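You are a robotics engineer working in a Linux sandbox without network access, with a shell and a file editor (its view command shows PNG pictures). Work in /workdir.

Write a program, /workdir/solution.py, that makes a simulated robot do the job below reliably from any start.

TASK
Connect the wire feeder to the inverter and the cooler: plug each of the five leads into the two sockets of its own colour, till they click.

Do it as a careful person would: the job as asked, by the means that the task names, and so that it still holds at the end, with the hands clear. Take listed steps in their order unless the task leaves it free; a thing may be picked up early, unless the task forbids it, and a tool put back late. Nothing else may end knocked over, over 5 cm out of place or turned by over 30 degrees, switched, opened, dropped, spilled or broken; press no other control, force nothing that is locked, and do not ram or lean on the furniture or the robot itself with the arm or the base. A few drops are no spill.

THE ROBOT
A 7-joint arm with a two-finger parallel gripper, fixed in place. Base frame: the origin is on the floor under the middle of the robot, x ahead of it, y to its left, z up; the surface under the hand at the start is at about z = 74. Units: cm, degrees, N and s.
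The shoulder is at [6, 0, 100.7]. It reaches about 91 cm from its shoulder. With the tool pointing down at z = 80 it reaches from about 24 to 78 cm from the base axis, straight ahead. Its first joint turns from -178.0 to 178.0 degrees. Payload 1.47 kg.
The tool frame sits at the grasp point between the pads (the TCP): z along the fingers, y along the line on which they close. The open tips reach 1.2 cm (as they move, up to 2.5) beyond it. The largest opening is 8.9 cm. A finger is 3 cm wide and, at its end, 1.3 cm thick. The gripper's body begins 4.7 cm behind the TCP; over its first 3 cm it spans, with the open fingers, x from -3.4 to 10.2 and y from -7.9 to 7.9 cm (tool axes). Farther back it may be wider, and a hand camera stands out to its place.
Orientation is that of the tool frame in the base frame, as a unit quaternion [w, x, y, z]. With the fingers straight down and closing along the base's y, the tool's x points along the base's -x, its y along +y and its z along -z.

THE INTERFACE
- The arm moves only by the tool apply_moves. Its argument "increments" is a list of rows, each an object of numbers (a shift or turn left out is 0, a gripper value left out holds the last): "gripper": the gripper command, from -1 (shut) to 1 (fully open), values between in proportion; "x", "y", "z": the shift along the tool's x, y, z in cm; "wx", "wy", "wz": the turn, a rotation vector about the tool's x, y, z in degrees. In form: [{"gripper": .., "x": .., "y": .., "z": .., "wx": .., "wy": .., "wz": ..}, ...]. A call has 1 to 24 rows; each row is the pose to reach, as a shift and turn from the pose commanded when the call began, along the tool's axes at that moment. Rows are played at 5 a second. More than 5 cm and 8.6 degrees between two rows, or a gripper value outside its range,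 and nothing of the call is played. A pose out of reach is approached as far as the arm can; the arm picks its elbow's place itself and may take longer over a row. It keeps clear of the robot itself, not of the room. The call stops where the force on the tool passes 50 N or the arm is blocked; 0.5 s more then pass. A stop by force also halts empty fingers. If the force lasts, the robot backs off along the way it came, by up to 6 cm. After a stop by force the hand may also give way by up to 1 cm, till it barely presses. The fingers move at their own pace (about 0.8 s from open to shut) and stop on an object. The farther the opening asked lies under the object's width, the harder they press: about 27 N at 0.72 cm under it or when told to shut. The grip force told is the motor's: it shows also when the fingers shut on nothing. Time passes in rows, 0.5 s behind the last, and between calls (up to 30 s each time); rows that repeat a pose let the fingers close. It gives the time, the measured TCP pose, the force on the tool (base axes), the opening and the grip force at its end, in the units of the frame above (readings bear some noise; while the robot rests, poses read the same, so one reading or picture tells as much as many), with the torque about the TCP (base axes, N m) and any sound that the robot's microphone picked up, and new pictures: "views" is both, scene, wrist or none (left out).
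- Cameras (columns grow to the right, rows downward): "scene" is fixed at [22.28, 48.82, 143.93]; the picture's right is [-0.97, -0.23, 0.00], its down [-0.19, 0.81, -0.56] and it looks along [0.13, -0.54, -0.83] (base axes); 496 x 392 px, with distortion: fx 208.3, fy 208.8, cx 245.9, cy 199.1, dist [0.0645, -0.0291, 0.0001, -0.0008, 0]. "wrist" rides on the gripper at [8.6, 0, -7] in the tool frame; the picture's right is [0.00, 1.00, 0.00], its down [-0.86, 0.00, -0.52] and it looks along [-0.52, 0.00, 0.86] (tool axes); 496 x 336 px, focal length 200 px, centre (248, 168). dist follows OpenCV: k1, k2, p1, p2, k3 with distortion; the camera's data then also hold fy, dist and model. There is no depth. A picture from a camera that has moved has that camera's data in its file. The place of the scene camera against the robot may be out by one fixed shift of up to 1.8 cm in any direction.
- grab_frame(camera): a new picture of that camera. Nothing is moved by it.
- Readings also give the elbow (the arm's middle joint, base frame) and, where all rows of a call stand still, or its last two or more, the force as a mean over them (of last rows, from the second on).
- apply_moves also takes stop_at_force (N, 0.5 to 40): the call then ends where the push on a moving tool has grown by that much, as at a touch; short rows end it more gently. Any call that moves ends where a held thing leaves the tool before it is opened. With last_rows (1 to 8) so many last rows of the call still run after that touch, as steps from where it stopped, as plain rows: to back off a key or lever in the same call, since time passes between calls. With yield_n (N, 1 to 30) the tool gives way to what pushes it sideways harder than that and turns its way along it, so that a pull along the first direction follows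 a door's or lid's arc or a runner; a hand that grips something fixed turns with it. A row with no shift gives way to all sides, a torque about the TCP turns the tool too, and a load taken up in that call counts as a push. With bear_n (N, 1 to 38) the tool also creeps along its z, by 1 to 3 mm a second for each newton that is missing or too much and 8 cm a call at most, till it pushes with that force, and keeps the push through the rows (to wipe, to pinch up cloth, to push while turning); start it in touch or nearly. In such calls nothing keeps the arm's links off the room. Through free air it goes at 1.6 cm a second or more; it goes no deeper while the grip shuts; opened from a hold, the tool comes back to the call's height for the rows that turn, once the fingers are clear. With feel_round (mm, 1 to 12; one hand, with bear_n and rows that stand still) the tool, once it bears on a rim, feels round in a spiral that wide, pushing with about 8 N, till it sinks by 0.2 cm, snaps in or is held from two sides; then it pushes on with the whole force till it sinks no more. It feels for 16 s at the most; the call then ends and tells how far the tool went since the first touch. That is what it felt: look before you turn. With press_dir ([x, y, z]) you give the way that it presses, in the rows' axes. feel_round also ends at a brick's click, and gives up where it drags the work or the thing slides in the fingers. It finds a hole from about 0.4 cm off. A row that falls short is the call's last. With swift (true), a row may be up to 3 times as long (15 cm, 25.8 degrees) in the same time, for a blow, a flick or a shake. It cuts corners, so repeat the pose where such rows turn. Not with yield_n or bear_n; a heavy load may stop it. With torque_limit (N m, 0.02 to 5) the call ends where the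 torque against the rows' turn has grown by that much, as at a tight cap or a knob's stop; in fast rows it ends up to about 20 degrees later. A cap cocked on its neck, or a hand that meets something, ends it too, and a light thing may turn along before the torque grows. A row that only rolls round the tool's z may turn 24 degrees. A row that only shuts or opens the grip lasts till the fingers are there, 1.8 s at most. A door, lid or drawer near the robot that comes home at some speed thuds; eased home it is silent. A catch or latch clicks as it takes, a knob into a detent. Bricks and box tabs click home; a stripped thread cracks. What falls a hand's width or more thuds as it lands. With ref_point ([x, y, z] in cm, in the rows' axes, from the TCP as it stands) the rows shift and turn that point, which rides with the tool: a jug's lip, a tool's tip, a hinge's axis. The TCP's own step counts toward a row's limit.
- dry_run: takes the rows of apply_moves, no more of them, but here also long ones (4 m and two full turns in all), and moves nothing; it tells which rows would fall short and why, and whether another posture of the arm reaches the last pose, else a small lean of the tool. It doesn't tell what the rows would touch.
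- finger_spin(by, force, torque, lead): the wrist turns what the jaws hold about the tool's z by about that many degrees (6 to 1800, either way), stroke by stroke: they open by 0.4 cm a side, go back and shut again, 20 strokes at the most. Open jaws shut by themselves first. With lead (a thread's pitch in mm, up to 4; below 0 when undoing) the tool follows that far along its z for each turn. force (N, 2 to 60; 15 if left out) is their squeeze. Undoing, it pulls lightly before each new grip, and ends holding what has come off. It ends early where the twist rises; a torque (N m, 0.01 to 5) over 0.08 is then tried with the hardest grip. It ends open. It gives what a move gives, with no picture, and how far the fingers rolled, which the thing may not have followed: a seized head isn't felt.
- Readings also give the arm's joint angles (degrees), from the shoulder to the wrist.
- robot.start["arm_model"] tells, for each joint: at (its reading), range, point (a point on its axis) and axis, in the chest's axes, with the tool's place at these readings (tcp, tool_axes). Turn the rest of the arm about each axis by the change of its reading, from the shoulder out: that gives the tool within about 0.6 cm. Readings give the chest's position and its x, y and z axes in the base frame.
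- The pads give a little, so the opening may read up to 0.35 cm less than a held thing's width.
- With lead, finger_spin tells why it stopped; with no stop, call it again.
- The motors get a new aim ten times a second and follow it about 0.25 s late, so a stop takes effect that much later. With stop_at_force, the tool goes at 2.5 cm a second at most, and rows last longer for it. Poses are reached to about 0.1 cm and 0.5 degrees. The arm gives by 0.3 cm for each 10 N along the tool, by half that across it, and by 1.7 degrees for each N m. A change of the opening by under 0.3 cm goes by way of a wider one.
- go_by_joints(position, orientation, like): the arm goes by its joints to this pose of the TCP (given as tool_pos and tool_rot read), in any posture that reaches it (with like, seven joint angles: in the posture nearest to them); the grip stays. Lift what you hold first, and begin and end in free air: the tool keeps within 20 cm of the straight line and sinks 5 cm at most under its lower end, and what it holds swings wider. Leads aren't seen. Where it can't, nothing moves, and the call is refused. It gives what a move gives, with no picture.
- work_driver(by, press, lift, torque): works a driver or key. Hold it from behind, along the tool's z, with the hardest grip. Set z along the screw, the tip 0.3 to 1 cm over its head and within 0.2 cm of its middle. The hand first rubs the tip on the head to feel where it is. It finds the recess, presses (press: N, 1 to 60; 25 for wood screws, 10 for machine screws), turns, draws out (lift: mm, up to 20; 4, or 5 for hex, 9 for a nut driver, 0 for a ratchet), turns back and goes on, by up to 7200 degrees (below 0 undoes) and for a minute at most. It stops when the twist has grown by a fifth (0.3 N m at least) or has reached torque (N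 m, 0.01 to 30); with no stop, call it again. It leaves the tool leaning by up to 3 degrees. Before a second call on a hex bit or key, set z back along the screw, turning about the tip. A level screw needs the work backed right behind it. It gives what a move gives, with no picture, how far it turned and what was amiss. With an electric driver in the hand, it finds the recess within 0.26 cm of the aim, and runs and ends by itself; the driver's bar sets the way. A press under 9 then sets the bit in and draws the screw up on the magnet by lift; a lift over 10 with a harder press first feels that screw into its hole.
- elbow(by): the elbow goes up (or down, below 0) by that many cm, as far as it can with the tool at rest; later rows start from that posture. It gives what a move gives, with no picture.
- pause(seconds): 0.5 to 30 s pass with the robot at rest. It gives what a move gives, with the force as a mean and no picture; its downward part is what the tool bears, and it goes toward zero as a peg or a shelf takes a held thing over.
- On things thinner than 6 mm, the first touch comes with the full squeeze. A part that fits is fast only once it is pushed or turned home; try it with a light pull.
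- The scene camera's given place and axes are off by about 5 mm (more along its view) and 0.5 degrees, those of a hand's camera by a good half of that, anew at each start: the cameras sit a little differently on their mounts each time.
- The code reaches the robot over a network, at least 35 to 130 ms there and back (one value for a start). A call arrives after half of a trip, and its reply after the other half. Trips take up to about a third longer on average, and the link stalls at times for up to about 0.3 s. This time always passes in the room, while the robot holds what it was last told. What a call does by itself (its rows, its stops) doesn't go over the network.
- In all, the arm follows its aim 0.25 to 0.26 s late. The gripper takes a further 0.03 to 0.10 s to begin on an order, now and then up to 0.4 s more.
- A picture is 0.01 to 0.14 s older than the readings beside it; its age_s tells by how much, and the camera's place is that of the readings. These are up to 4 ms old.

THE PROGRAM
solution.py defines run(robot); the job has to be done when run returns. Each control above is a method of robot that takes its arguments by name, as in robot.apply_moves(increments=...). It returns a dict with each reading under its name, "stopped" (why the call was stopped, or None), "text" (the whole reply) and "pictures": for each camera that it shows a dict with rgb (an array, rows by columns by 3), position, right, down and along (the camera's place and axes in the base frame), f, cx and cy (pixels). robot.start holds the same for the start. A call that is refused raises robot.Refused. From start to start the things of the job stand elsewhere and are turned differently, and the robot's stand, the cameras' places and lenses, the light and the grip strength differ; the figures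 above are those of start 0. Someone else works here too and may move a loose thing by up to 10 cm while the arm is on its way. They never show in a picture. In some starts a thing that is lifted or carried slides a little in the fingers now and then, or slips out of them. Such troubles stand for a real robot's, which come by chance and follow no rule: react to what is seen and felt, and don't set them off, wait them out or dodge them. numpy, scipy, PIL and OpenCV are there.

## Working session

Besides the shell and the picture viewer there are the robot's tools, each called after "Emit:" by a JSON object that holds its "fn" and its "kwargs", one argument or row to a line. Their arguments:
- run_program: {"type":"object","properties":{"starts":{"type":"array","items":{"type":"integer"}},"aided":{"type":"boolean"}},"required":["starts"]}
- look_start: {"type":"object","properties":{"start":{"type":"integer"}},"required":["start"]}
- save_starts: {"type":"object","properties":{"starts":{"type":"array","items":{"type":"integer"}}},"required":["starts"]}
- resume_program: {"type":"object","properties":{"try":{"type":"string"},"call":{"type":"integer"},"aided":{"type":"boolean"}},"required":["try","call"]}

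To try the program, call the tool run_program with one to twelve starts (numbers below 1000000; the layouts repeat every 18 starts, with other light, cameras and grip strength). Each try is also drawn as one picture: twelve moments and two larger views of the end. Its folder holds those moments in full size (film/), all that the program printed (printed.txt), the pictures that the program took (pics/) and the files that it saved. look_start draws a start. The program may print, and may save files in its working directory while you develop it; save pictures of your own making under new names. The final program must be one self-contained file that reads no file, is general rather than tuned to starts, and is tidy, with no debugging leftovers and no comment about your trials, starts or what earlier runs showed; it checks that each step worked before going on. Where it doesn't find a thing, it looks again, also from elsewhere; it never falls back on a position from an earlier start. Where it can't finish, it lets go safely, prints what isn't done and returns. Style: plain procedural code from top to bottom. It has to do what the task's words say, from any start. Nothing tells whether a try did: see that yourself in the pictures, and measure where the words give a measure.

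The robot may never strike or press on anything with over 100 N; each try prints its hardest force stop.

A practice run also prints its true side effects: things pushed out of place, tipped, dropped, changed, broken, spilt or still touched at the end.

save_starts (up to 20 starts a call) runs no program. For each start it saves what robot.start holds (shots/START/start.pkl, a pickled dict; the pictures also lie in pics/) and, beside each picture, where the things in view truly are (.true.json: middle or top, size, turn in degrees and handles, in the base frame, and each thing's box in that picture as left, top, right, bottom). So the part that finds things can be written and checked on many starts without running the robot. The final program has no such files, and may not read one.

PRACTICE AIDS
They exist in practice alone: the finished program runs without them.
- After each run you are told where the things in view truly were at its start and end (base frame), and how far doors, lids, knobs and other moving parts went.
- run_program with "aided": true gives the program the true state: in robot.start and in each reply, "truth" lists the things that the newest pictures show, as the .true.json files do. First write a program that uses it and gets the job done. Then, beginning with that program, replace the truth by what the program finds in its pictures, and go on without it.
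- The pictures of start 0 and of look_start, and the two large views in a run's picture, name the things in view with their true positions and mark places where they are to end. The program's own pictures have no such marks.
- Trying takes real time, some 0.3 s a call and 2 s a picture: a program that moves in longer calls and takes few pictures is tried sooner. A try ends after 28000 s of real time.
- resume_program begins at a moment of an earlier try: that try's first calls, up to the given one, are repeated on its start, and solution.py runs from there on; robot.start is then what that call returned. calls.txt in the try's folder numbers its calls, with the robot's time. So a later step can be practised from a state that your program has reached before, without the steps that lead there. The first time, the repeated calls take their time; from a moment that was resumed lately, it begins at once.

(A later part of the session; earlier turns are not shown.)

```bash
cd /workdir; cat src/a_head.py; cat src/g_work.py
```

```text
"""Connect the wire feeder to the inverter and the cooler with the five coloured leads.

Units are cm, degrees and N. Points are in the base frame unless said otherwise.
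"""
from collections import Counter
from itertools import combinations, permutations, product
from types import SimpleNamespace

import cv2
import numpy as np
from scipy.optimize import least_squares
from scipy.spatial import cKDTree
from scipy.spatial.transform import Rotation

UP = np.array([0.0, 0.0, 1.0])

# The sockets from left to right, with their rough places along the machines' fronts.
SOCKETS = [("black", -31.0), ("yellow", -25.5), ("green", -20.0),
           ("black", -11.0), ("yellow", -5.5), ("green", 0.0), ("blue", 5.5), ("red", 11.0),
           ("blue", 21.2), ("red", 26.7)]
MACHINES = [(0, 1, 2), (3, 4, 5, 6, 7), (8, 9)]
SOCKET_HEIGHT = 5.0
DISC_RADIUS = 1.97
ROUGH_TABLE_Z = 74.0

# The leads, in the order in which they get least in each other's way.
COLOURS = ["black", "yellow", "green", "blue", "red"]
HUE = {"yellow": 44, "green": 138, "blue": 221, "red": 2}
EDGE_SATURATION = {"yellow": 0.44, "green": 0.27, "blue": 0.35, "red": 0.37}
PLUG_RADIUS = {"black": 1.1, "yellow": 0.9, "green": 0.84, "blue": 0.84, "red": 0.84}
CABLE_RADIUS = {"black": 0.42, "yellow": 0.27, "green": 0.35, "blue": 0.35, "red": 0.35}
HALF_BODY = 1.88
PIN_LENGTH = 1.2
FERRULE_LENGTH = 1.15
LEAD_LENGTH = 41.0

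# The hand.
FULL_OPENING = 8.9
TILT = 21.0


class Trouble(Exception):
    """A step didn't work; the text says why."""


# ---------------------------------------------------------------- geometry

def unit(v):
    return v / np.linalg.norm(v, axis=-1, keepdims=True)


def heading(yaw, pitch=0.0):
    a, b = np.radians(yaw), np.radians(pitch)
    return np.stack([np.cos(a) * np.cos(b), np.sin(a) * np.cos(b), np.sin(b) + 0 * a], axis=-1)


def yaw_of(v):
    return np.degrees(np.arctan2(v[..., 1], v[..., 0]))


def pitch_of(v):
    return np.degrees(np.arcsin(unit(v)[..., 2]))


def wrap(angle):
    return (angle + 180.0) % 360.0 - 180.0


def turn(rotation_vector):
    return cv2.Rodrigues(np.radians(np.asarray(rotation_vector, float)))[0]


def swung(vectors, yaws):
    """Vectors turned about the vertical by each of these angles."""
    return np.array([vectors @ turn(yaw * UP).T for yaw in yaws])


def turn_between(axes_from, axes_to):
    """The rotation vector from one frame to another, in the first one's axes."""
    return np.degrees(Rotation.from_matrix(axes_from.T @ axes_to).as_rotvec())


def tool_axes(yaw, tilt):
    """Fingers down and leaning by tilt towards yaw, with the camera behind them."""
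    x, z = -heading(yaw, tilt), heading(yaw, tilt - 90.0)
    return np.column_stack([x, np.cross(z, x), z])


def bench_point(job, side, out, height):
    """The point so far right of the feeder's middle, out from the fronts and over the table."""
    side, out, height = (np.asarray(v, float)[..., None] for v in (side, out, height))
    return job.origin + side * job.right - out * job.inward + height * UP


def bench_coords(job, points):
    d = points - job.origin
    return d @ job.right, -d @ job.inward, d[..., 2]


def set_bench(job, origin, yaw):
    job.origin, job.yaw = np.asarray(origin, float), float(yaw)
    job.inward, job.right = heading(yaw), heading(yaw - 90.0)


# ---------------------------------------------------------------- handling the plugs

CARRY_HEIGHT = 8.0


def over_bench(job, place, out, height):
    """A place, moved away from the fronts and up to be at least so far out and so high."""
    side, now_out, now_height = bench_coords(job, place)
    return bench_point(job, side, max(out, now_out), max(height, now_height))


def relax(job):
    """Give way until the tool hardly presses."""
    for _ in range(4):
        play(job, [{}] * 2)
        if not pressing(job):
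            return
        play(job, rows_along(job, [(job.place + 0.03 * job.force, job.axes)]))


def withdraw(job, place):
    """Raise the empty hand; if a loop has caught on it, give that slack and try again."""
    for _ in range(4):
        if feel_along(job, place, job.axes, 5.0) or not pressing(job):
            return
        slack = 3.0 * unit(job.force * (1, 1, 0) + 1e-6)
        feel_along(job, over_bench(job, job.place + slack - 5.0 * UP, 7.0, 6.0), job.axes, 5.0)
        place = np.r_[job.place[:2], place[2]]


def let_go(job, opening):
    """Open the fingers so far, then wider as they come off the lead, and take the hand away."""
    relax(job)
    set_fingers(job, opening)
    clear = backed_off(job, job.place, job.axes)
    if (feel_along(job, job.place - 3.0 * job.axes[:, 2], job.axes, 5.0)
            and hand_is_clear(job, job.place, job.axes, opening + 3.0)):
        set_fingers(job, opening + 3.0)
    withdraw(job, clear)
    set_fingers(job, FULL_OPENING)
    withdraw(job, over_bench(job, job.place, 12.0, 17.0))


def approach(job, grasp, later_poses):
    """Bring the hand over a grasp, in a posture that reaches it and these poses; False if none does."""
    hover = backed_off(job, grasp.place, grasp.axes)
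    above = over_bench(job, hover, 12.0, 13.0)
    poses = [(hover, grasp.axes), (grasp.place, grasp.axes)] + later_poses
    for second_try in (False, True):
        rewind(job, azimuth(job, above), grasp.wind)
        if second_try:
            go_by_joints(job, over_bench(job, hover, 20.0, 26.0), grasp.axes, grasp.wind)
        move(job, above, grasp.axes)
        if within_reach(job, poses):
            break
    else:
        return False
    move(job, hover, grasp.axes)
    play(job, [{}], views="wrist")
    view, plug = make_view(job, job.reply), grasp.plug
    label_view(job, view)
    if plug_scores([view], plug.colour, plug.centre[None], plug.direction[None])[0] < -0.15:
        move(job, above, grasp.axes)
        raise Trouble("it is no longer where it was")
    return True


def take(job, grasp):
    """Go down and grip; gives how the plug is held and whether firmly enough to plug it in."""
    set_fingers(job, grasp.opening)
    feel_along(job, grasp.place, grasp.axes, 6.0)
    short = (grasp.place - job.place) @ grasp.axes[:, 2]
    if short < 0.9:
        if short > 0.3:
            move(job, job.place - 0.15 * job.axes[:, 2], job.axes)
        set_fingers(job, 0.0)
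        play(job, [{}] * 2)
    width = job.reply["grip_width"]
    if short >= 0.9 or not 0.4 * grasp.width < width < grasp.width + 0.5:
        let_go(job, grasp.opening)
        job.failed_grasps.append(grasp.place)
        raise Trouble(f"no grip: the fingers stopped {short:.1f} cm short and {width:.1f} cm apart")
    return holding(grasp, job.place, job.axes), grasp.on_body and short < 0.45 and abs(width - grasp.width) < 0.3


def check_hold(job, grasp):
    if job.reply["grip_width"] < max(0.4 * grasp.width, grasp.width - 0.55) or lost_hold(job):
        let_go(job, grasp.opening)
        raise Trouble("it slipped out of the fingers")


def carry(job, grasp, poses, force):
    """Take the held lead through these poses; False if it snags."""
    for place, axes in poses:
        arrived = feel_along(job, place, axes, force)
        check_hold(job, grasp)
        if not arrived:
            return False
    return True


def lifted(job, place, axes, held, height=CARRY_HEIGHT):
    """This pose of the tool, raised to carry the held plug at this height."""
    return over_bench(job, place, 7.0, height - (axes @ held.centre)[2]), axes


def way_to_spot(job, move_, place, axes):
    """The poses from this one up, over what lies in between, and down to the end of a move."""
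    grasp = move_.grasp
    if not move_.lift:
        return [(place + 1.2 * UP, axes), (move_.place + 1.2 * UP, move_.axes), (move_.place + 0.4 * UP, move_.axes)]
    if not grasp.on_body:
        top = LEAD_LENGTH + 6.0 - grasp.back
        arc = ((HANG, top), (HANG, top - 2.5), (0.6 * HANG, top - 6.0), (0.25 * HANG, 14.0), (0.0, 5.0), (0.0, 0.0))
        return [(place + top * UP, axes)] + [(move_.place + ahead * move_.ahead + up * UP, move_.axes)
                                             for ahead, up in arc]
    points = grasp.plug.obstacles
    passed = points[distance_to_path(points[:, :2], np.array([place, move_.place])[:, :2]) < 4.5]
    height = np.clip(passed[:, 2].max(initial=0.0) - job.origin[2] + 2.0, 3.0, CARRY_HEIGHT)
    held = holding(grasp, grasp.place, grasp.axes)
    return [lifted(job, place, axes, held, height), lifted(job, move_.place, move_.axes, held, height),
            (move_.place, move_.axes)]


def lay_down(job, move_):
    """Take the held plug to the end of a move and let it go; if it snags, lay it down there."""
    poses = way_to_spot(job, move_, job.place, job.axes)
    place, axes = poses.pop()
    if not carry(job, move_.grasp, poses, force=5.5):
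        job.failed_grasps.append(move_.grasp.place)
        place, axes = np.r_[job.place[:2], place[2]], job.axes
    carry(job, move_.grasp, [(place, axes)], force=4.0)
    let_go(job, move_.grasp.width + 2.2)


def push_home(job, grasp, held, socket):
    """Push the pin into the socket, feeling round for the hole; True once it has clicked."""
    for pitch, spiral in ((-1.0, 6.0), (-7.0, 9.0), (6.0, 9.0)):
        if not carry(job, grasp, [socket_pose(job, held, socket, -0.6, grasp.roll, pitch)], force=8.0):
            if not pressing(job):
                break
            relax(job)
        job.heard.discard("snap")
        play(job, [{}] * 5, bear_n=22.0, feel_round=spiral, press_dir=(job.inward @ job.axes).tolist())
        if "snap" in job.heard:
            return True
        check_hold(job, grasp)
        relax(job)
        move(job, job.place - 1.8 * job.inward, job.axes, step=1.0)
    return False


def plug_in(job, task, grasp):
    """Take a plug to its socket and click it in; False if the arm doesn't reach all the way."""
    socket, held = task.socket, holding(grasp, grasp.place, grasp.axes)
    before_socket = lifted(job, *socket_pose(job, held, socket, -3.5, grasp.roll), held)
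    way = [lifted(job, grasp.place, grasp.axes, held), before_socket]
    if np.linalg.norm(grasp.plug.centre - job.sockets[socket]) < 4.5:
        way = []
    if not approach(job, grasp, way + [socket_pose(job, held, socket, 2.0, grasp.roll)]):
        return False
    held, firm = take(job, grasp)
    # A lead that has snagged before is drawn a little harder each time, to make it slide free.
    pull = min(6.5 + 3.0 * job.snags[task.plug.colour], 16.0) if way else 16.0
    if not firm:
        job.failed_grasps.append(grasp.place)
        why = "the grip is poor"
    elif not carry(job, grasp, way + [socket_pose(job, held, socket, -1.5, grasp.roll)], pull):
        job.snags[task.plug.colour] += 1
        why = "the lead is held back on the way"
    elif not push_home(job, grasp, held, socket):
        why = "it doesn't click"
    else:
        job.plugged.add(socket)
        let_go(job, grasp.width + 1.2)
        return True
    back = SimpleNamespace(grasp=grasp, place=grasp.place, axes=grasp.axes, lift=True)
    lay_down(job, (best_move(job, task, grasp, True) + [back])[0])
    raise Trouble(why)


def move_plug(job, moves):
    """Move a plug to where it is out of the way and easy to take up, by the best move that is within reach."""
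    for move_ in moves[:3]:
        grasp = move_.grasp
        if approach(job, grasp, way_to_spot(job, move_, grasp.place, grasp.axes)):
            job.tried_spots[grasp.plug.colour].append(move_.spot)
            take(job, grasp)
            return lay_down(job, move_)
        job.failed_grasps.append(grasp.place)
    raise Trouble("the hand can't get at it")


def start_afresh(job, colour):
    """Forget what has gone wrong with a lead so far."""
    job.setbacks[colour] = job.put_off[colour] = job.snags[colour] = 0
    job.tried_spots[colour] = []


def work_on(job, views, task):
    """Look closely at a plug, then plug it in or, if it lies badly and that can be helped, move it."""
    colour = task.plug.colour
    scene = read_scene(job, views + close_views(job, task.plug.centre), [colour])
    again = [plug for plug in scene.plugs[colour] if np.linalg.norm(plug.centre - task.plug.centre) < 2.0]
    if again:
        task.plug = again[0]
    elif job.setbacks[colour] < 3:
        raise Trouble("it isn't there at a closer look")
    moves = possible_moves(job, task)
    if again and not task.loops:
        limit = np.clip(moves[0].cost - 6.0 if moves else np.inf, 7.0, 16.0) + 3.0 * job.put_off[colour]
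        for grasp in plugging_grasps(job, task.plug, task.socket):
            if grasp.cost + 12.0 * bool(trap(job, task)) < limit and plug_in(job, task, grasp):
                return start_afresh(job, colour)
        job.put_off[colour] += 1
    move_plug(job, moves)


def untangle(job, scene, colour):
    """Look closely at a lead's middle, then hoist it out from among the others."""
    job.hoists[colour] += 1
    middle = max((plug.cable for plug in scene.plugs[colour]), key=len)[-1]
    scene = read_scene(job, scene.views + close_views(job, middle), [colour])
    move_plug(job, possible_hoists(job, scene, colour))
    start_afresh(job, colour)


def plug_at_socket(job, views, socket, slipped=0.0):
    """The plug that is in a socket, or has slipped so far out of it."""
    plug = SimpleNamespace(colour=SOCKETS[socket][0], direction=job.inward, covers=[],
                           centre=job.sockets[socket] - (HALF_BODY + slipped) * job.inward)
    plug.cable = trace_cable(job, views, plug.colour, plug.centre, plug.direction)
    plug.obstacles = obstacles(read_scene(job, views, []), plug)
    return plug


def draw_into_view(job, views, socket):
    """Follow the lead from this socket and swing it aside, to draw its other plug from wherever it hides."""
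    plug = plug_at_socket(job, views, socket)
    grasps = [grasp for k in range(10, len(plug.cable) - 1) for grasp in cable_grasps(job, plug, k)]
    for grasp in sorted(grasps, key=lambda grasp: grasp.cost - 0.5 * grasp.back)[:3]:
        side = SOCKETS[socket][1] - np.copysign(0.6 * grasp.back, heading(grasp.backward) @ job.right)
        place = bench_point(job, np.clip(side, -33.0, job.table_end - 5.0), 12.0, 6.0)
        poses = [(grasp.place + 6.0 * UP, grasp.axes), (place + 4.0 * UP, grasp.axes), (place, grasp.axes)]
        if hand_is_clear(job, place, grasp.axes, grasp.opening) and approach(job, grasp, poses):
            take(job, grasp)
            carry(job, grasp, poses, force=5.5)
            return let_go(job, grasp.width + 2.2)
    raise Trouble(f"the loose {plug.colour} plug isn't in sight")


def plug_in_anew(job, views, socket, extent):
    """Draw back a plug that hangs in its socket and stands out so far, and click it in."""
    plug = plug_at_socket(job, views, socket, np.clip(extent - 1.4 - 2.0 * PLUG_RADIUS[SOCKETS[socket][0]], 0.0, 2.0))
    task = SimpleNamespace(plug=plug, socket=socket, loops=[])
    return any(plug_in(job, task, grasp) for grasp in plugging_grasps(job, plug, socket))


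def check_sockets(job):
    """Look at every socket. Strike off those whose plugs are out, and redo any that is half in."""
    popped = "pop" in job.heard
    job.heard.discard("pop")
    views = take_views(job, SOCKET_CHECK)
    extents = [standing_out(job, views, socket) for socket in range(len(SOCKETS))]
    for socket in sorted(job.plugged):
        colour = SOCKETS[socket][0]
        if not extents[socket] or (popped and extents[socket] > 2.1 + 2.0 * PLUG_RADIUS[colour]):
            print(f"A {colour} plug has come out of its socket.")
            job.plugged.remove(socket)
    for socket in np.flatnonzero(extents):
        if socket not in job.plugged:
            plug_in_anew(job, views, int(socket), extents[socket])
```

```bash
cd /workdir; sed -n 1,330p src/f_plan.py
```

```text
# ---------------------------------------------------------------- looking over the bench
# The views are given as side, out, height and tilt of the tool.

SURVEY = [(-24, 12, 21, -6), (-9, 21, 21, 8), (9, 11, 22, -8), (25, 20, 21, 5)]
NEAR_STRIP = [(side, 16, 17, -28) for side in (-31, -17, -3, 11, 25)]
SECOND_LOOK = [(-28, 20, 17, -5), (-16, 11, 17, -8), (0, 22, 17, 0), (15, 19, 17, -10), (29, 12, 17, -8)]
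SOCKET_CHECK = [(side, 9, 18, 15) for side in (-27, -16, -3, 11, 24)]


def pictures_from(job, poses):
    """Pictures from these poses, beginning at the end nearer to the hand."""
    views = []
    if 2 * bench_coords(job, job.place)[0] > poses[0][0] + poses[-1][0]:
        poses = poses[::-1]
    for side, out, height, tilt in poses:
        place = bench_point(job, side, out, height)
        yaw = job.yaw + max(0.0, wrap(azimuth(job, place) - job.yaw))
        views.append(look_from(job, place, tool_axes(yaw, tilt), 1))
    return views


def take_views(job, poses):
    """Labelled pictures from these poses."""
    views = pictures_from(job, poses)
    for view in views:
        label_view(job, view)
    return views


def close_views(job, point):
    """Pictures of one spot from its left, the robot's side and its right."""
    side, out, _ = bench_coords(job, point)
    side = np.clip(side, -25.0, 28.0)
    if out > 27.0:
        return take_views(job, [(side - 8, 16, 14, -28), (side, 20, 14, -12), (side + 8, 16, 14, -28)])
    out = np.clip(out, 10.0, 18.0)
    return take_views(job, [(side - 8, out + 1, 14, -4), (side, min(out + 6, 21), 13, 15), (side + 8, out + 1, 14, -4)])


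def sockets_of(colour):
    return [k for k, (name, _) in enumerate(SOCKETS) if name == colour]


def free_sockets(job, colour):
    return [k for k in sockets_of(colour) if k not in job.plugged]


def read_scene(job, views, colours):
    """What lies on the bench, and the loose plugs of these colours."""
    hull = carve(job, views, (-50.0, job.table_end + 1.0), (0.0, job.table_depth + 1.0))
    plugs = {colour: find_plugs(job, views, hull, colour, len(free_sockets(job, colour)))
             for colour in colours if free_sockets(job, colour)}
    scene = SimpleNamespace(views=views, matter=hull.points[hull.sure], labels=hull.labels[hull.sure], plugs=plugs)
    for plug in sum(plugs.values(), []):
        plug.obstacles, plug.covers = obstacles(scene, plug), covering(scene, plug)
    return scene


# ---------------------------------------------------------------- planning grasps
# A cost of 1 is about as bad as a finger's edge brushing a cable, 10 as landing squarely on one.

# The room left between the fingers beside a plug, and how far off its middle they may come down.
FINGER_GAPS = ((1.1, 0.0), (1.1, -0.25), (1.1, 0.25), (0.7, 0.0))


def distance_to_path(points, path):
    """Each point's distance from a line through the path's points."""
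    starts, steps = path[:-1], np.diff(path, axis=0)
    offsets = points[:, None] - starts
    share = np.clip((offsets * steps).sum(axis=-1) / np.maximum((steps ** 2).sum(axis=-1), 1e-9), 0, 1)
    return np.linalg.norm(offsets - share[..., None] * steps, axis=-1).min(axis=1)


def outline_mask(view, plug):
    """The pixels that a plug and its own end of the cable cover, with a margin."""
    mask = np.zeros(view.labels.shape, np.uint8)
    along = np.linspace(-HALF_BODY + 0.4, HALF_BODY - 0.4, 9)[:, None]
    cable = np.vstack([plug.centre + (HALF_BODY + PIN_LENGTH) * plug.direction, plug.centre, plug.cable])
    cable = np.concatenate([np.linspace(a, b, 5) for a, b in zip(cable, cable[1:])])
    for points, radius in ((plug.centre + along * plug.direction, PLUG_RADIUS[plug.colour] + 0.35),
                           (cable, CABLE_RADIUS[plug.colour] + 0.35)):
        for pixel, depth in zip(*project(view, points)):
            if depth > 3.0:
                cv2.circle(mask, tuple(int(v + 1.5) for v in pixel), int(radius * view.focal / depth), 1, -1)
    return mask > 0


def obstacles(scene, plug):
    """The matter that is neither this plug, nor its own end of the cable, nor merely hidden behind them."""
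    points, own = scene.matter, scene.labels == label_of(plug.colour)
    along = (points - plug.centre) @ plug.direction
    beside = np.linalg.norm(np.cross(points - plug.centre, plug.direction), axis=1)
    body = (np.abs(along) < HALF_BODY + 0.6) & (beside < PLUG_RADIUS[plug.colour] + np.where(own, 0.6, 0.25))
    ends = (np.abs(along) < HALF_BODY + 1.6) & (beside < 0.8)
    cable = distance_to_path(points, np.vstack([plug.centre, plug.cable])) < np.where(own, 0.95, 0.55)
    sightings = 0
    for view in scene.views:
        index, _ = pixel_index(view, points)
        seen = view.labels.ravel()[index]
        sightings += (seen != HIDDEN) & (~outline_mask(view, plug).ravel()[index] | (~own & (seen == scene.labels)))
    return points[~(body | ends | cable) & (sightings >= 2)]


def strands(points):
    """Those points that form long runs, as a lead does and a ferrule, a pin or a shadow doesn't."""
    if not len(points):
        return points
    cells = tuple(((points[:, :2] - points[:, :2].min(axis=0)) / 0.6).astype(int).T)
    image = np.zeros(np.max(cells, axis=1) + 1, np.uint8)
    image[cells] = 1
    _, parts, boxes, _ = cv2.connectedComponentsWithStats(image)
    return points[(0.6 * np.hypot(boxes[:, 2], boxes[:, 3]) > 9.5)[parts[cells]]]


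def covering(scene, plug):
    """Where other leads lie over a plug or its cable: their matter, and how far behind the plug's middle."""
    path = np.vstack([plug.centre + HALF_BODY * plug.direction, plug.cable])
    marks = np.r_[-HALF_BODY, HALF_BODY + FERRULE_LENGTH + np.arange(len(plug.cable))]
    backs = np.arange(marks[0], marks[-1], 0.2)
    points = np.column_stack([np.interp(backs, marks, column) for column in path.T])
    ways, seen = unit(np.gradient(points, axis=0)), []
    for view in scene.views:
        across = unit(np.cross(ways, view.place - points))[:, None] * np.linspace(-0.6, 0.6, 9)[:, None]
        seen.append(view.labels.ravel()[pixel_index(view, points[:, None] + across)[0]])
    seen, crossings = np.array(seen), []
    broken = ((seen == label_of(plug.colour)).sum(axis=2) < 5.0 * CABLE_RADIUS[plug.colour]) & (backs > marks[1] + 0.4)
    for colour in set(COLOURS) - {plug.colour}:
        matter = strands(scene.matter[scene.labels == label_of(colour)])
        gaps = np.linalg.norm(points[:, None, :2] - matter[:, :2], axis=2)
        overlaid = broken & ((seen == label_of(colour)).sum(axis=2) >= 3)
        for k in np.flatnonzero((gaps < 0.3).any(axis=1))[::-1]:
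            above = matter[gaps[k] < 0.3, 2].mean() - points[k, 2]
            near = np.abs(backs - backs[k]) < max(0.6, above) + 0.5
            covered = overlaid[:, near].any(axis=1)
            in_sight = covered | (seen[:, near] != HIDDEN).all(axis=(1, 2))
            if above > 0.5 if backs[k] < marks[1] + 0.4 else covered.sum() >= max(2, 0.65 * in_sight.sum()):
                crossings.append(SimpleNamespace(colour=colour, matter=matter, back=backs[k],
                                                 point=points[k], way=ways[k]))
                break
    return crossings


def around(points, centre, within):
    return points[np.linalg.norm(points - centre, axis=1) < within]


def hand_depths(points, place, axes, opening):
    """How deep points lie in the way of the fingers, and of the rest of the hand, as it comes down."""
    x, y, z = ((points - place) @ axes).T
    from_tip, beside = finger_reach(opening) - z, np.abs(y) - opening / 2.0
    fingers = np.minimum.reduce([1.7 - np.abs(x), 1.5 - beside, from_tip + 0.1])
    knuckles = np.minimum(1.9 - np.abs(x), np.interp(from_tip, (0, 2.5, 4.5, 7), (-3.5, 0, 2.8, 4)) - np.abs(beside))
    camera = np.minimum.reduce([x - 5.0, 10.6 - x, 3.0 - np.abs(y), -5.8 - z])
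    return fingers, np.maximum(knuckles, camera)


def clash(points, place, axes, opening):
    """The cost of what is in the hand's way."""
    fingers, rest = hand_depths(points, place, axes, opening)
    return np.clip(fingers / 0.6, 0, 1).sum() / 3.0 + np.clip(rest / 0.6, 0, 1).sum() / 25.0


def hand_is_clear(job, place, axes, opening):
    """Whether the hand keeps off the machines, the seated plugs and the things left of the leads."""
    wide = opening / 2.0 + 1.4
    corners = np.vstack([box_corners((-1.5, 1.5), (-wide, wide), (2.5,)), box_corners((-2, 2), (-7, 7), (-4.7,)),
                         box_corners((-3.4,), (-4.5, 4.5), (-4.7,)), box_corners((-5.5,), (-2, 2), (-8,)),
                         box_corners((10.2,), (-3, 3), (-6.3, -10)), box_corners((-6, 6), (-5, 5), (-25,))])
    side, out, height = bench_coords(job, place + corners @ axes.T)
    if out.min() < 0.3 or (side + 0.3 * height).min() < -42.5 or height[4:].min() < 1.5:
        return False
    seated = job.sockets[sorted(job.plugged), None] - np.array([[0.5], [1.7], [2.9]]) * job.inward
    return np.max(hand_depths(seated.reshape(-1, 3), place, axes, opening), initial=-9.0) < -1.2


def backed_off(job, place, axes):
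    """The place back along the tool at which the fingertips are over all the leads."""
    height = place[..., 2:] - job.origin[2]
    return place - axes[:, 2] * np.maximum(11.0 - height, 5.0) / -axes[2, 2]


def cramp(job, place, axes):
    """The cost of having to fold the arm tightly on the way down to a pose."""
    wrist = backed_off(job, place, axes) - 27.0 * axes[:, 2] - job.shoulder
    return np.maximum(22.5 - np.hypot(wrist[..., 0], wrist[..., 1]), 0.0) ** 2 / 2.0


def grip_pose(job, point, yaw, tilt):
    """The pose at which the pads take a point, as deep in the fingers as the table lets them."""
    axes = tool_axes(yaw, tilt)
    lowest = job.origin[2] + 0.16 + 1.5 * abs(axes[2, 0]) - 2.47 * axes[2, 2]
    depth = np.clip((lowest - point[2]) / -axes[2, 2], 1.6, 2.3)
    place = point - depth * axes[:, 2]
    place[2] = max(place[2], lowest)
    return place, axes


def twist_left(job, point, yaw, wind):
    """How much further the wrist may turn with the hand at this point and heading."""
    allowed = np.interp(np.linalg.norm((point - job.shoulder)[..., :2], axis=-1), (40.0, 47.0), (0.0, 14.0))
    return wind * (wrap(yaw - job.yaw) + wrap(job.yaw - azimuth(job, point))) + allowed


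def wrist_choices(job, point, yaw):
    """For each wind that can serve, by how much the hand must be askew to this heading."""
    left = {wind: twist_left(job, point, yaw, wind) for wind in (1, -1)}
    return [(wind, wind * max(0.0, -angle)) for wind, angle in left.items() if -28.0 < angle < 185.0]


def rate_grasp(job, points, point, yaw, tilt, **grasp):
    """A grasp at this point with its cost, which is endless where the hand has no room."""
    grasp = SimpleNamespace(**grasp)
    grasp.place, grasp.axes = grip_pose(job, point, yaw, tilt)
    grasp.cost += clash(points, grasp.place, grasp.axes, grasp.opening)
    grasp.cost += 2.5 * np.log1p(cramp(job, grasp.place, grasp.axes) / 2.5)
    grasp.cost += 8.0 * sum(np.linalg.norm(grasp.place - failed) < 1.0 for failed in job.failed_grasps)
    if not hand_is_clear(job, grasp.place, grasp.axes, grasp.opening):
        grasp.cost = np.inf
    return grasp


def by_cost(choices):
    """The possible ones of these choices, the cheapest first."""
    return sorted((choice for choice in choices if choice.cost < np.inf), key=lambda choice: choice.cost)


def plug_grasps(job, plug, backs, leans, facings=(1,)):
    """The best way for each wind to grip a plug, so far behind its middle and leaning so much to it."""
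    points, grasps, width = around(plug.obstacles, plug.centre, 16.0), [], 2 * PLUG_RADIUS[plug.colour]
    for facing in facings:
        yaw, pitch = yaw_of(facing * plug.direction), pitch_of(facing * plug.direction)
        for wind, askew in wrist_choices(job, plug.centre, yaw):
            grasps += by_cost(
                rate_grasp(job, points, plug.centre - back * plug.direction + aside * heading(yaw + 90.0),
                           yaw + askew, lean + pitch, plug=plug, wind=wind, width=width, on_body=True,
                           back=back, backward=yaw_of(-plug.direction), opening=width + gap + abs(askew) / 15.0,
                           cost=(0.8 * (back - 0.6) ** 2 + 6 * max(0.0, back - 1.3) + 2 * abs(aside)
                                 + 2 * (1.1 - gap) + abs(lean - leans[0]) / 15 + abs(askew) / 8))
                for back, lean, (gap, aside) in product(backs, leans, FINGER_GAPS))[:1]
    return grasps


def cable_grasps(job, plug, k):
    """The ways to grip the cable at its k-th point behind a plug, the cheapest first."""
    width, backward = 2 * CABLE_RADIUS[plug.colour], yaw_of(plug.cable[k + 1] - plug.cable[k - 1])
    return by_cost(
        rate_grasp(job, plug.obstacles, plug.cable[k], yaw + askew, tilt, plug=plug, wind=wind, width=width,
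                   on_body=False, back=HALF_BODY + FERRULE_LENGTH + k, backward=backward,
                   opening=width + 1.3 + abs(askew) / 15.0,
                   cost=3.0 + 0.1 * k + abs(askew) / 4 + tilt / 12 + abs(wrap(yaw - job.yaw)) / 90)
        for yaw, tilt in product((backward, backward + 180.0), (0.0, 12.0))
        for wind, askew in wrist_choices(job, plug.cable[k], yaw))


def holding(grasp, place, axes):
    """Where the plug is in the tool's frame once the fingers have shut at this pose."""
    centre, direction = (grasp.plug.centre - place) @ axes, grasp.plug.direction @ axes
    if grasp.on_body:
        centre[1] = direction[1] = 0.0
    direction = unit(direction)
    return SimpleNamespace(centre=centre, direction=direction, tip=centre + (HALF_BODY + PIN_LENGTH) * direction,
                           lean=np.degrees(np.arctan2(direction[2], -direction[0])))


def socket_pose(job, held, socket, depth, roll, pitch=0.0):
    """The tool's pose with the held plug's pin so deep in a socket (below 0: before it)."""
    axes = turn(roll * job.inward) @ tool_axes(job.yaw, held.lean + pitch)
    return job.sockets[socket] + depth * job.inward - axes @ held.tip, axes


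def socket_roll(job, socket, wind):
    """The roll about the plug that keeps the last joint in range at a socket, and its cost."""
    twist = wind * wrap(job.yaw - azimuth(job, job.sockets[socket]))
    roll = np.clip(0.8 * (6.0 - twist), 0.0, 22.0)
    return wind * roll, roll / 10 + max(0.0, -16.0 - twist) / 3 if twist > -29.0 else np.inf


def plugging_grasps(job, plug, socket):
    """The grasps with which a plug can go into a socket, the cheapest first."""
    grasps = plug_grasps(job, plug, (0.25, 0.6, 1.0, 1.35, 1.7), (TILT, TILT + 8))
    for grasp in grasps:
        grasp.roll, cost = socket_roll(job, socket, grasp.wind)
        grasp.cost += cost + max(abs(wrap(yaw_of(plug.direction) - job.yaw)) - 120.0, 0.0) / 15
    return by_cost(grasps)


# ---------------------------------------------------------------- keeping clear of the loops
# A lead with both plugs in hangs over the table as a loop. A plug left under it is hard to get
# at, and one lifted up through it to a socket outside would tie the two leads together.

def loop_path(job, colour):
    """Roughly where a lead's loop hangs, seen from above."""
    left, right = (SOCKETS[k][1] for k in sockets_of(colour))
    angles = np.linspace(0.0, np.pi, 13)
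    across = (1.0 - np.sign(np.cos(angles)) * np.abs(np.cos(angles)) ** 1.4) / 2.0
    return bench_point(job, left + (right - left) * np.r_[0, across, 1], np.r_[0, 3 + 16 * np.sin(angles), 0], 0.0)


def inside_loop(job, colour, points):
    left, right = (SOCKETS[k][1] for k in sockets_of(colour))
    side, out, _ = bench_coords(job, points)
    return np.abs(2 * side - left - right) < (right - left) * (1 - np.clip((out - 3) / 16, 0, 1) ** 2) ** 0.7


def closed_loops(job):
    return [colour for colour in COLOURS if not free_sockets(job, colour)]


def hindrance(job, loops, socket, centres, directions):
    """The cost of plugs for this socket lying inside or under these loops; more, the deeper in they lie."""
    cost = np.zeros(len(centres))
    for colour in loops:
        left, right = sockets_of(colour)
        gap = distance_to_path((centres - 1.2 * directions)[:, :2], loop_path(job, colour)[:, :2])
        cost = np.maximum.reduce([cost, 12.0 * np.clip((4.8 - gap) / 2.0, 0, 1),
                                  inside_loop(job, colour, centres) * (1.5 if left < socket < right else 14.0)])
    return cost * (1.0 + np.clip((21.0 - bench_coords(job, centres)[1]) / 25.0, 0, 1))


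def trap(job, task):
    """The farthest place at which a lead over this plug's would be caught on the way to the socket, or None."""
    way = np.array([task.plug.centre, job.sockets[task.socket] - 5.0 * job.inward, job.sockets[task.socket]])
    return max((cover for cover in task.plug.covers
                if cover.back < HALF_BODY or (distance_to_path(cover.matter[:, :2], way[:, :2]) < 0.6).sum() >= 4),
               key=lambda cover: cover.back, default=None)


def partner_sockets(job, plug):
    """The socket that the lead's other plug is in, as a list of one or none."""
    return job.plugged.intersection(sockets_of(plug.colour))
```

```bash
cd /workdir; sed -n 330,600p src/f_plan.py
```

```text
    return job.plugged.intersection(sockets_of(plug.colour))


def in_bounds(job, plug, centres):
    """Whether a plug may be laid at these places: in view, and not pulling at its partner's socket."""
    side, out, _ = bench_coords(job, centres)
    fine = (side > -37.0) & (side < job.table_end - 3.0) & (out > 6.5) & (out < 25.0)
    for socket in partner_sockets(job, plug):
        fine &= np.linalg.norm(centres - job.sockets[socket], axis=1) < 31.0
    return fine


def awkwardness(job, task, centre, yaw):
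    """The cost of taking a plug to its socket from this place and heading."""
    near = around(task.plug.obstacles, centre, 9.0)
    place, axes = grip_pose(job, centre - heading(yaw), yaw, TILT)
    wrist = min(np.interp(twist_left(job, centre, yaw, wind), (-180, -32, -25, 0, 120, 240), (22, 9, 5, 0, 0, 8))
                + min(socket_roll(job, task.socket, wind)[1], 25.0) for wind in (1, -1))
    return (wrist + cramp(job, place, axes) + clash(near, place, axes, 5.0) / 2
            + clash(near, *grip_pose(job, centre + heading(yaw), yaw, 0.0), 0.0) / 2)


def tether(job, grasp, socket, centres):
    """For a plug whose partner is in this socket: how it turns when laid at these places, and their costs.

    It points away from the bend in its lead, and springs back unless it lies some way to one side.
    """
    plug, bend = grasp.plug, job.sockets[socket] - 20.0 * job.inward
    turns = np.clip(wrap(yaw_of(centres - bend) - yaw_of(plug.centre - bend)), -70.0, 70.0)
    side, out, _ = bench_coords(job, centres)
    aside = np.abs(side - SOCKETS[socket][1])
    lacking = np.maximum(np.interp(out, (4, 8, 17, 22, 26), (17, 15, 14, 10, 8)) - aside, aside - 23.0)
    grips = np.vstack([centres + swung(grasp.place - plug.centre, turns), grasp.place])
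    to_socket = job.sockets[socket] - HALF_BODY * job.inward - grips
    needed = np.linalg.norm(to_socket, axis=1) + np.abs(wrap(yaw_of(to_socket) - grasp.backward - np.r_[turns, 0])) / 19
    taut = needed[:-1] > max(LEAD_LENGTH - 2.5 - grasp.back, needed[-1])
    return turns, (lacking > 0) * (6.0 + 0.6 * lacking) + 40.0 * taut


def still_caught(grasp, cover, centres, turns):
    """The cost of a plug being still under a lead after it has been drawn to these places."""
    plug = grasp.plug
    path = np.vstack([np.outer(np.arange(-2.0, 4.0), plug.direction),
                      plug.cable[:max(int(cover.back), int(grasp.back), 1)] - plug.centre])
    gaps = cKDTree(cover.matter[:, :2]).query((centres[:, None] + swung(path, turns))[..., :2])[0]
    return (gaps.min(axis=1) < 2.0) * (12.0 + 0.8 * np.maximum(3.5 - (centres - cover.point) @ cover.way, 0.0))


def best_move(job, task, grasp, lift):
    """Where best to lift a plug to with this grasp, or to draw it along the table: a list of one move or none."""
    plug, cover = grasp.plug, trap(job, task)
    sides, outs, most_turns = np.mgrid[-18:19:1.5, -18:19:1.5, 25:131:105].reshape(3, -1)
    shifts = bench_point(job, sides, outs, 0.0) - job.origin
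    lengths, centres = np.linalg.norm(shifts, axis=1), plug.centre + shifts
    costs = np.abs(lengths - 3.0) / 5 + 40.0 * (~in_bounds(job, plug, centres) | (lengths < 2.0))
    costs += sum(4.0 * (np.linalg.norm(centres - spot, axis=1) < 4.0) for spot in job.tried_spots[plug.colour])
    spare = 6.0 + twist_left(job, grasp.place + shifts, yaw_of(grasp.axes[:, 1]) - 90.0, grasp.wind)
    if lift:
        centres[:, 2] = job.origin[2] + PLUG_RADIUS[plug.colour]
        turns = np.clip(wrap(job.yaw - yaw_of(plug.direction)), -most_turns, most_turns)
        turns = grasp.wind * np.maximum(grasp.wind * turns, -spare)
        costs += 16.0 * bool(cover)
    else:
        turns = np.zeros(len(shifts))
        costs += np.maximum(-shifts @ heading(grasp.backward), 0.0) * (0.5 + grasp.back / 10) + 40.0 * (lengths > 14.0)
    # Part of a large turn springs back when the plug is let go.
    yaws = yaw_of(plug.direction) + turns - 0.3 * (turns - np.clip(turns, -25.0, 25.0))
    costs += np.maximum(np.abs(turns) - 25.0, 0.0) / 25
    for socket in partner_sockets(job, plug):
        turns, tethered = tether(job, grasp, socket, centres)
        yaws, costs = yaw_of(plug.direction) + turns, costs + tethered
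    hindered = hindrance(job, closed_loops(job) + task.loops, task.socket, centres, heading(yaws))
    if cover and not lift:
        hindered = np.maximum(hindered, still_caught(grasp, cover, centres, turns))
    costs += hindered + np.abs(wrap(yaws - job.yaw)) / 30 + 40.0 * (spare + grasp.wind * turns < -0.1)
    held, best = holding(grasp, grasp.place, grasp.axes), SimpleNamespace(cost=np.inf)
    for k in np.argsort(costs)[:600]:
        if grasp.cost + costs[k] >= best.cost or costs[k] >= 40.0:
            break
        axes = turn(turns[k] * UP) @ grasp.axes
        place = centres[k] - axes @ held.centre
        if hand_is_clear(job, place, axes, grasp.opening):
            passed = [(place, axes)] if lift else [
                (grasp.place + part * (place - grasp.place) + 1.2 * UP, turn(part * turns[k] * UP) @ grasp.axes)
                for part in (0.25, 0.5, 0.75, 1.0)]
            cost = (grasp.cost + costs[k] + awkwardness(job, task, centres[k], yaws[k]) + cramp(job, place, axes)
                    + max(clash(plug.obstacles, *pose, grasp.opening) for pose in passed) / 2)
            if cost < best.cost:
                best = SimpleNamespace(cost=cost, grasp=grasp, place=place, axes=axes, lift=lift, spot=centres[k])
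    return by_cost([best])


def possible_moves(job, task):
    """Ways to move a plug to a better spot, the best first."""
    grasps = plug_grasps(job, task.plug, (-1.0, -0.4, 0.2, 0.8, 1.35), (0.0, -14.0, TILT), (1, -1))
    ways = [(grasp, True) for grasp in grasps]
    ways += [(grasp, False) for k in range(1, len(task.plug.cable) - 2)
             for grasp in cable_grasps(job, task.plug, k)[:1]]
    ways += [(grasp, False) for grasp in grasps if trap(job, task)]
    return by_cost(move for grasp, lift in ways if grasp.cost < 20.0 for move in best_move(job, task, grasp, lift))


# ---------------------------------------------------------------- freeing a lead that is hooked into another
# Hoisted by its middle, a lead slides out from under whatever lies on it. To lie flat again, it
# has to be drawn back by its hanging length while it is lowered.

HANG = 19.0


def hooked(job, scene, colour):
    """Whether a lead passes under a closed loop that it needn't cross, or over and under a lead that is begun."""
    def crossings(lower, upper, behind):
        return [cover.point for plug in scene.plugs.get(lower, []) for cover in plug.covers
                if cover.colour == upper and cover.back > behind]

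    left, right = sockets_of(colour)
    apart = [other for other in closed_loops(job) if sockets_of(other)[0] > right or sockets_of(other)[1] < left]
    begun = [other for other in COLOURS if len(free_sockets(job, other)) == 1]
    return (any(crossings(colour, other, 6.5) for other in apart)
            or any(np.linalg.norm(under - over) > 3.0 for other in begun
                   for under, over in product(crossings(colour, other, 5.0), crossings(other, colour, 5.0))))


def best_hoist(job, scene, tasks, grasp):
    """Where best to lay a whole lead that is hoisted with this grasp: a list of one move or none."""
    plugs, colour = [task.plug for task in tasks], grasp.plug.colour
    sides, outs, yaws = np.mgrid[-33:job.table_end - 2:3, job.table_depth - 8:12:-3, -120:121:20].reshape(3, -1)
    places, ahead = bench_point(job, sides, outs, 2.9), np.mean([plug.centre for plug in plugs], axis=0) - grasp.place
    turns = wrap(job.yaw + yaws - yaw_of(ahead))
    twist = twist_left(job, places, yaw_of(grasp.axes[:, 1]) - 90.0, grasp.wind) + grasp.wind * turns
    costs = np.abs(yaws) / 40 + np.abs(turns) / 90 + 40.0 * ((twist < 0.0) | (twist > 170.0) | (np.abs(turns) > 150.0))
    side, out, _ = bench_coords(job, places + HANG * heading(job.yaw + yaws))
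    costs += 40.0 * (out < 10.5) + np.maximum(np.abs(side) + 10.0 - job.table_end, 0.0)
    others = cKDTree(np.vstack([scene.matter[scene.labels != label_of(colour)], job.sockets])[:, :2])
    loops = [other for other in COLOURS if job.plugged.intersection(sockets_of(other))]
    for task in tasks:
        paths = places[:, None] + swung(np.vstack([task.plug.centre, task.plug.cable]) - grasp.place, turns)
        centres, crowding = paths[:, 0], np.clip(1.5 - others.query(paths[..., :2])[0] / 2.0, 0, 1)
        costs += (40.0 * ~in_bounds(job, task.plug, centres) + 3.0 * crowding[:, 0] + 0.4 * crowding.sum(axis=1)
                  + 5.0 * (bench_coords(job, paths)[1].max(axis=1) > job.table_depth - 4.0)
                  + hindrance(job, loops, task.socket, centres, heading(job.yaw + yaws)) / 2
                  + np.linalg.norm(centres - job.sockets[task.socket], axis=1) / 10)
    best = SimpleNamespace(cost=np.inf)
    for k in np.argsort(costs)[:100]:
        spin = turn(turns[k] * UP)
        axes = spin @ grasp.axes
        if costs[k] < 40.0 and hand_is_clear(job, places[k], axes, grasp.opening):
            cost = (grasp.cost + costs[k] + cramp(job, places[k], axes) + 0.4 * (LEAD_LENGTH / 2 - grasp.back)
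                    + sum(awkwardness(job, task, places[k] + spin @ (task.plug.centre - grasp.place), job.yaw + yaws[k])
                          for task in tasks) / 4)
            if cost < best.cost:
                best = SimpleNamespace(cost=cost, grasp=grasp, place=places[k], axes=axes, lift=True, spot=places[k],
                                       ahead=heading(job.yaw + yaws[k]))
    return by_cost([best])


def possible_hoists(job, scene, colour):
    """Ways to hoist a lead and lay it on free ground, the best first."""
    grasps = by_cost(grasp for plug in scene.plugs[colour] for k in range(10, len(plug.cable) - 1)
                     for wind in (1, -1) for grasp in [g for g in cable_grasps(job, plug, k) if g.wind == wind][:1])
    tasks = pair_up(job, scene, colour)
    return by_cost(move for grasp in grasps if grasp.cost < 12.0 for move in best_hoist(job, scene, tasks, grasp))


def stubborn(job, colour):
    """Whether a lead has snagged, or has been tried several times in vain."""
    return job.snags[colour] > 0 or job.put_off[colour] >= 3 or job.setbacks[colour] >= 4


def tangled_lead(job, scene):
    """The colour of a lead with both plugs loose that is hooked or won't come along, and can be hoisted; or None."""
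    for colour, plugs in scene.plugs.items():
        if (plugs and len(free_sockets(job, colour)) == 2 and job.hoists[colour] < 3
                and (stubborn(job, colour) or hooked(job, scene, colour)) and possible_hoists(job, scene, colour)):
            return colour
    return None


# ---------------------------------------------------------------- choosing what to do next

def trailing_cost(job, socket, partner, partner_socket):
    """The cost of where a lead's other plug is dragged to, or pushed, when the first goes into this socket."""
    hand, (side, out, _) = np.sign(partner_socket - socket), bench_coords(job, partner.centre)
    if hand * (side - SOCKETS[socket][1]) > 11.0:
        aside, out, yaw = 17.0, np.clip(6.0 + 0.55 * out, 9.0, 20.0), 60.0
    else:
        aside, out, yaw = 7.0, 4.0, 10.0
    centre = bench_point(job, [SOCKETS[socket][1] + hand * aside], out, 1.0)
    return hindrance(job, closed_loops(job), partner_socket, centre, heading(job.yaw - hand * yaw))[0] / 2.0


def pair_up(job, scene, colour):
    """A lead's loose plugs as tasks, each with its socket and the cost of what it does to its partner."""
    plugs, sockets = scene.plugs[colour], free_sockets(job, colour)
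    if len(plugs) < 2:
        return [SimpleNamespace(plug=plug, cost=6.0 * (len(sockets) - 1), loops=[],
                                socket=min(sockets, key=lambda k: np.linalg.norm(job.sockets[k] - plug.centre)))
                for plug in plugs]
    length = min(12, *(len(plug.cable) for plug in plugs))
    rightward = np.cross(plugs[0].direction + plugs[1].direction, UP)
    plugs, tasks = sorted(plugs, key=lambda plug: plug.cable[length - 1] @ rightward), []
    for this, other in ((0, 1), (1, 0)):
        crossing = (other - this) * (SOCKETS[sockets[this]][1] - bench_coords(job, plugs[other].centre)[0])
        cost = np.clip(6.0 + crossing, 0.0, 12.0) + trailing_cost(job, sockets[this], plugs[other], sockets[other])
        tasks.append(SimpleNamespace(plug=plugs[this], socket=sockets[this], cost=cost, loops=[]))
    return tasks


def choose_task(job, scene):
    """The next plug to deal with, or None. If its task names loops, it is to be moved out of their way.

    The leads are done in the order that leaves the fewest plugs to be moved, but a loose lead
    that lies on another comes first, so that it isn't locked into that one's loop.
    """
    tasks = [task for colour in scene.plugs for task in pair_up(job, scene, colour)]
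    colours = [colour for colour in COLOURS if scene.plugs.get(colour)]
    if not tasks:
        return None
    spots = bench_point(job, *np.mgrid[-36:36:1.5, 7:25:1.5].reshape(2, -1), 1.0)
    cramped = cramp(job, spots - job.inward + 2.0 * UP, tool_axes(job.yaw, TILT))
    for task in tasks:
        plug = task.plug
        task.cost += min([12.0] + [grasp.cost for grasp in plugging_grasps(job, plug, task.socket)
                                   if not trap(job, task)])
        effort = (3.5 + len(job.tried_spots[plug.colour]) + np.linalg.norm(spots - plug.centre, axis=1) / 4
                  + cramped + 30.0 * ~in_bounds(job, plug, spots))
        here, there = ({colour: hindrance(job, [colour], task.socket, centres, directions) for colour in COLOURS}
                       for centres, directions in ((plug.centre[None], plug.direction), (spots, job.inward)))
        task.staying, task.leaving = {(): 0.0}, {(): np.inf}
        for count in range(1, len(colours)):
            for loops in combinations(sorted(colours), count):
                task.staying[loops] = max(here[colour][0] for colour in loops)
                hindered = np.max([there[colour] for colour in closed_loops(job) + list(loops)], axis=0)
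                task.leaving[loops] = (effort + hindered).min()

    def earlier(order, task):
        return tuple(sorted(order[:order.index(task.plug.colour)]))

    def order_cost(order):
        on_top = {cover.colour for plug in scene.plugs[order[0]] for cover in plug.covers}.intersection(colours)
        begun = len(free_sockets(job, order[0])) == 1
        return (min(task.cost for task in tasks if task.plug.colour == order[0]) / 2.0 + 2.0 * job.setbacks[order[0]]
                + (5.0 if on_top else -10.0 * begun) + 0.3 * COLOURS.index(order[0])
                + sum(min(task.staying[earlier(order, task)], task.leaving[earlier(order, task)]) for task in tasks))

    order = min(permutations(colours), key=order_cost)
    in_the_way = [task for task in tasks if task.plug.colour != order[0] and task.staying[order[:1]] > 3.0
                  and task.leaving[earlier(order, task)] < task.staying[earlier(order, task)]]
    first = min((task for task in tasks if task.plug.colour == order[0]), key=lambda task: task.cost)
    finishing = first.cost < 8.0 and partner_sockets(job, first.plug)
    for task in by_cost(in_the_way):
        task.loops = list(earlier(order, task))
        worth = 22.0 - 8.0 * job.setbacks[task.plug.colour]
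        for move in possible_moves(job, task)[:1]:
            if move.cost < worth and (not finishing or (move.lift and move.cost < 6.0)):
                return task
    return first
```

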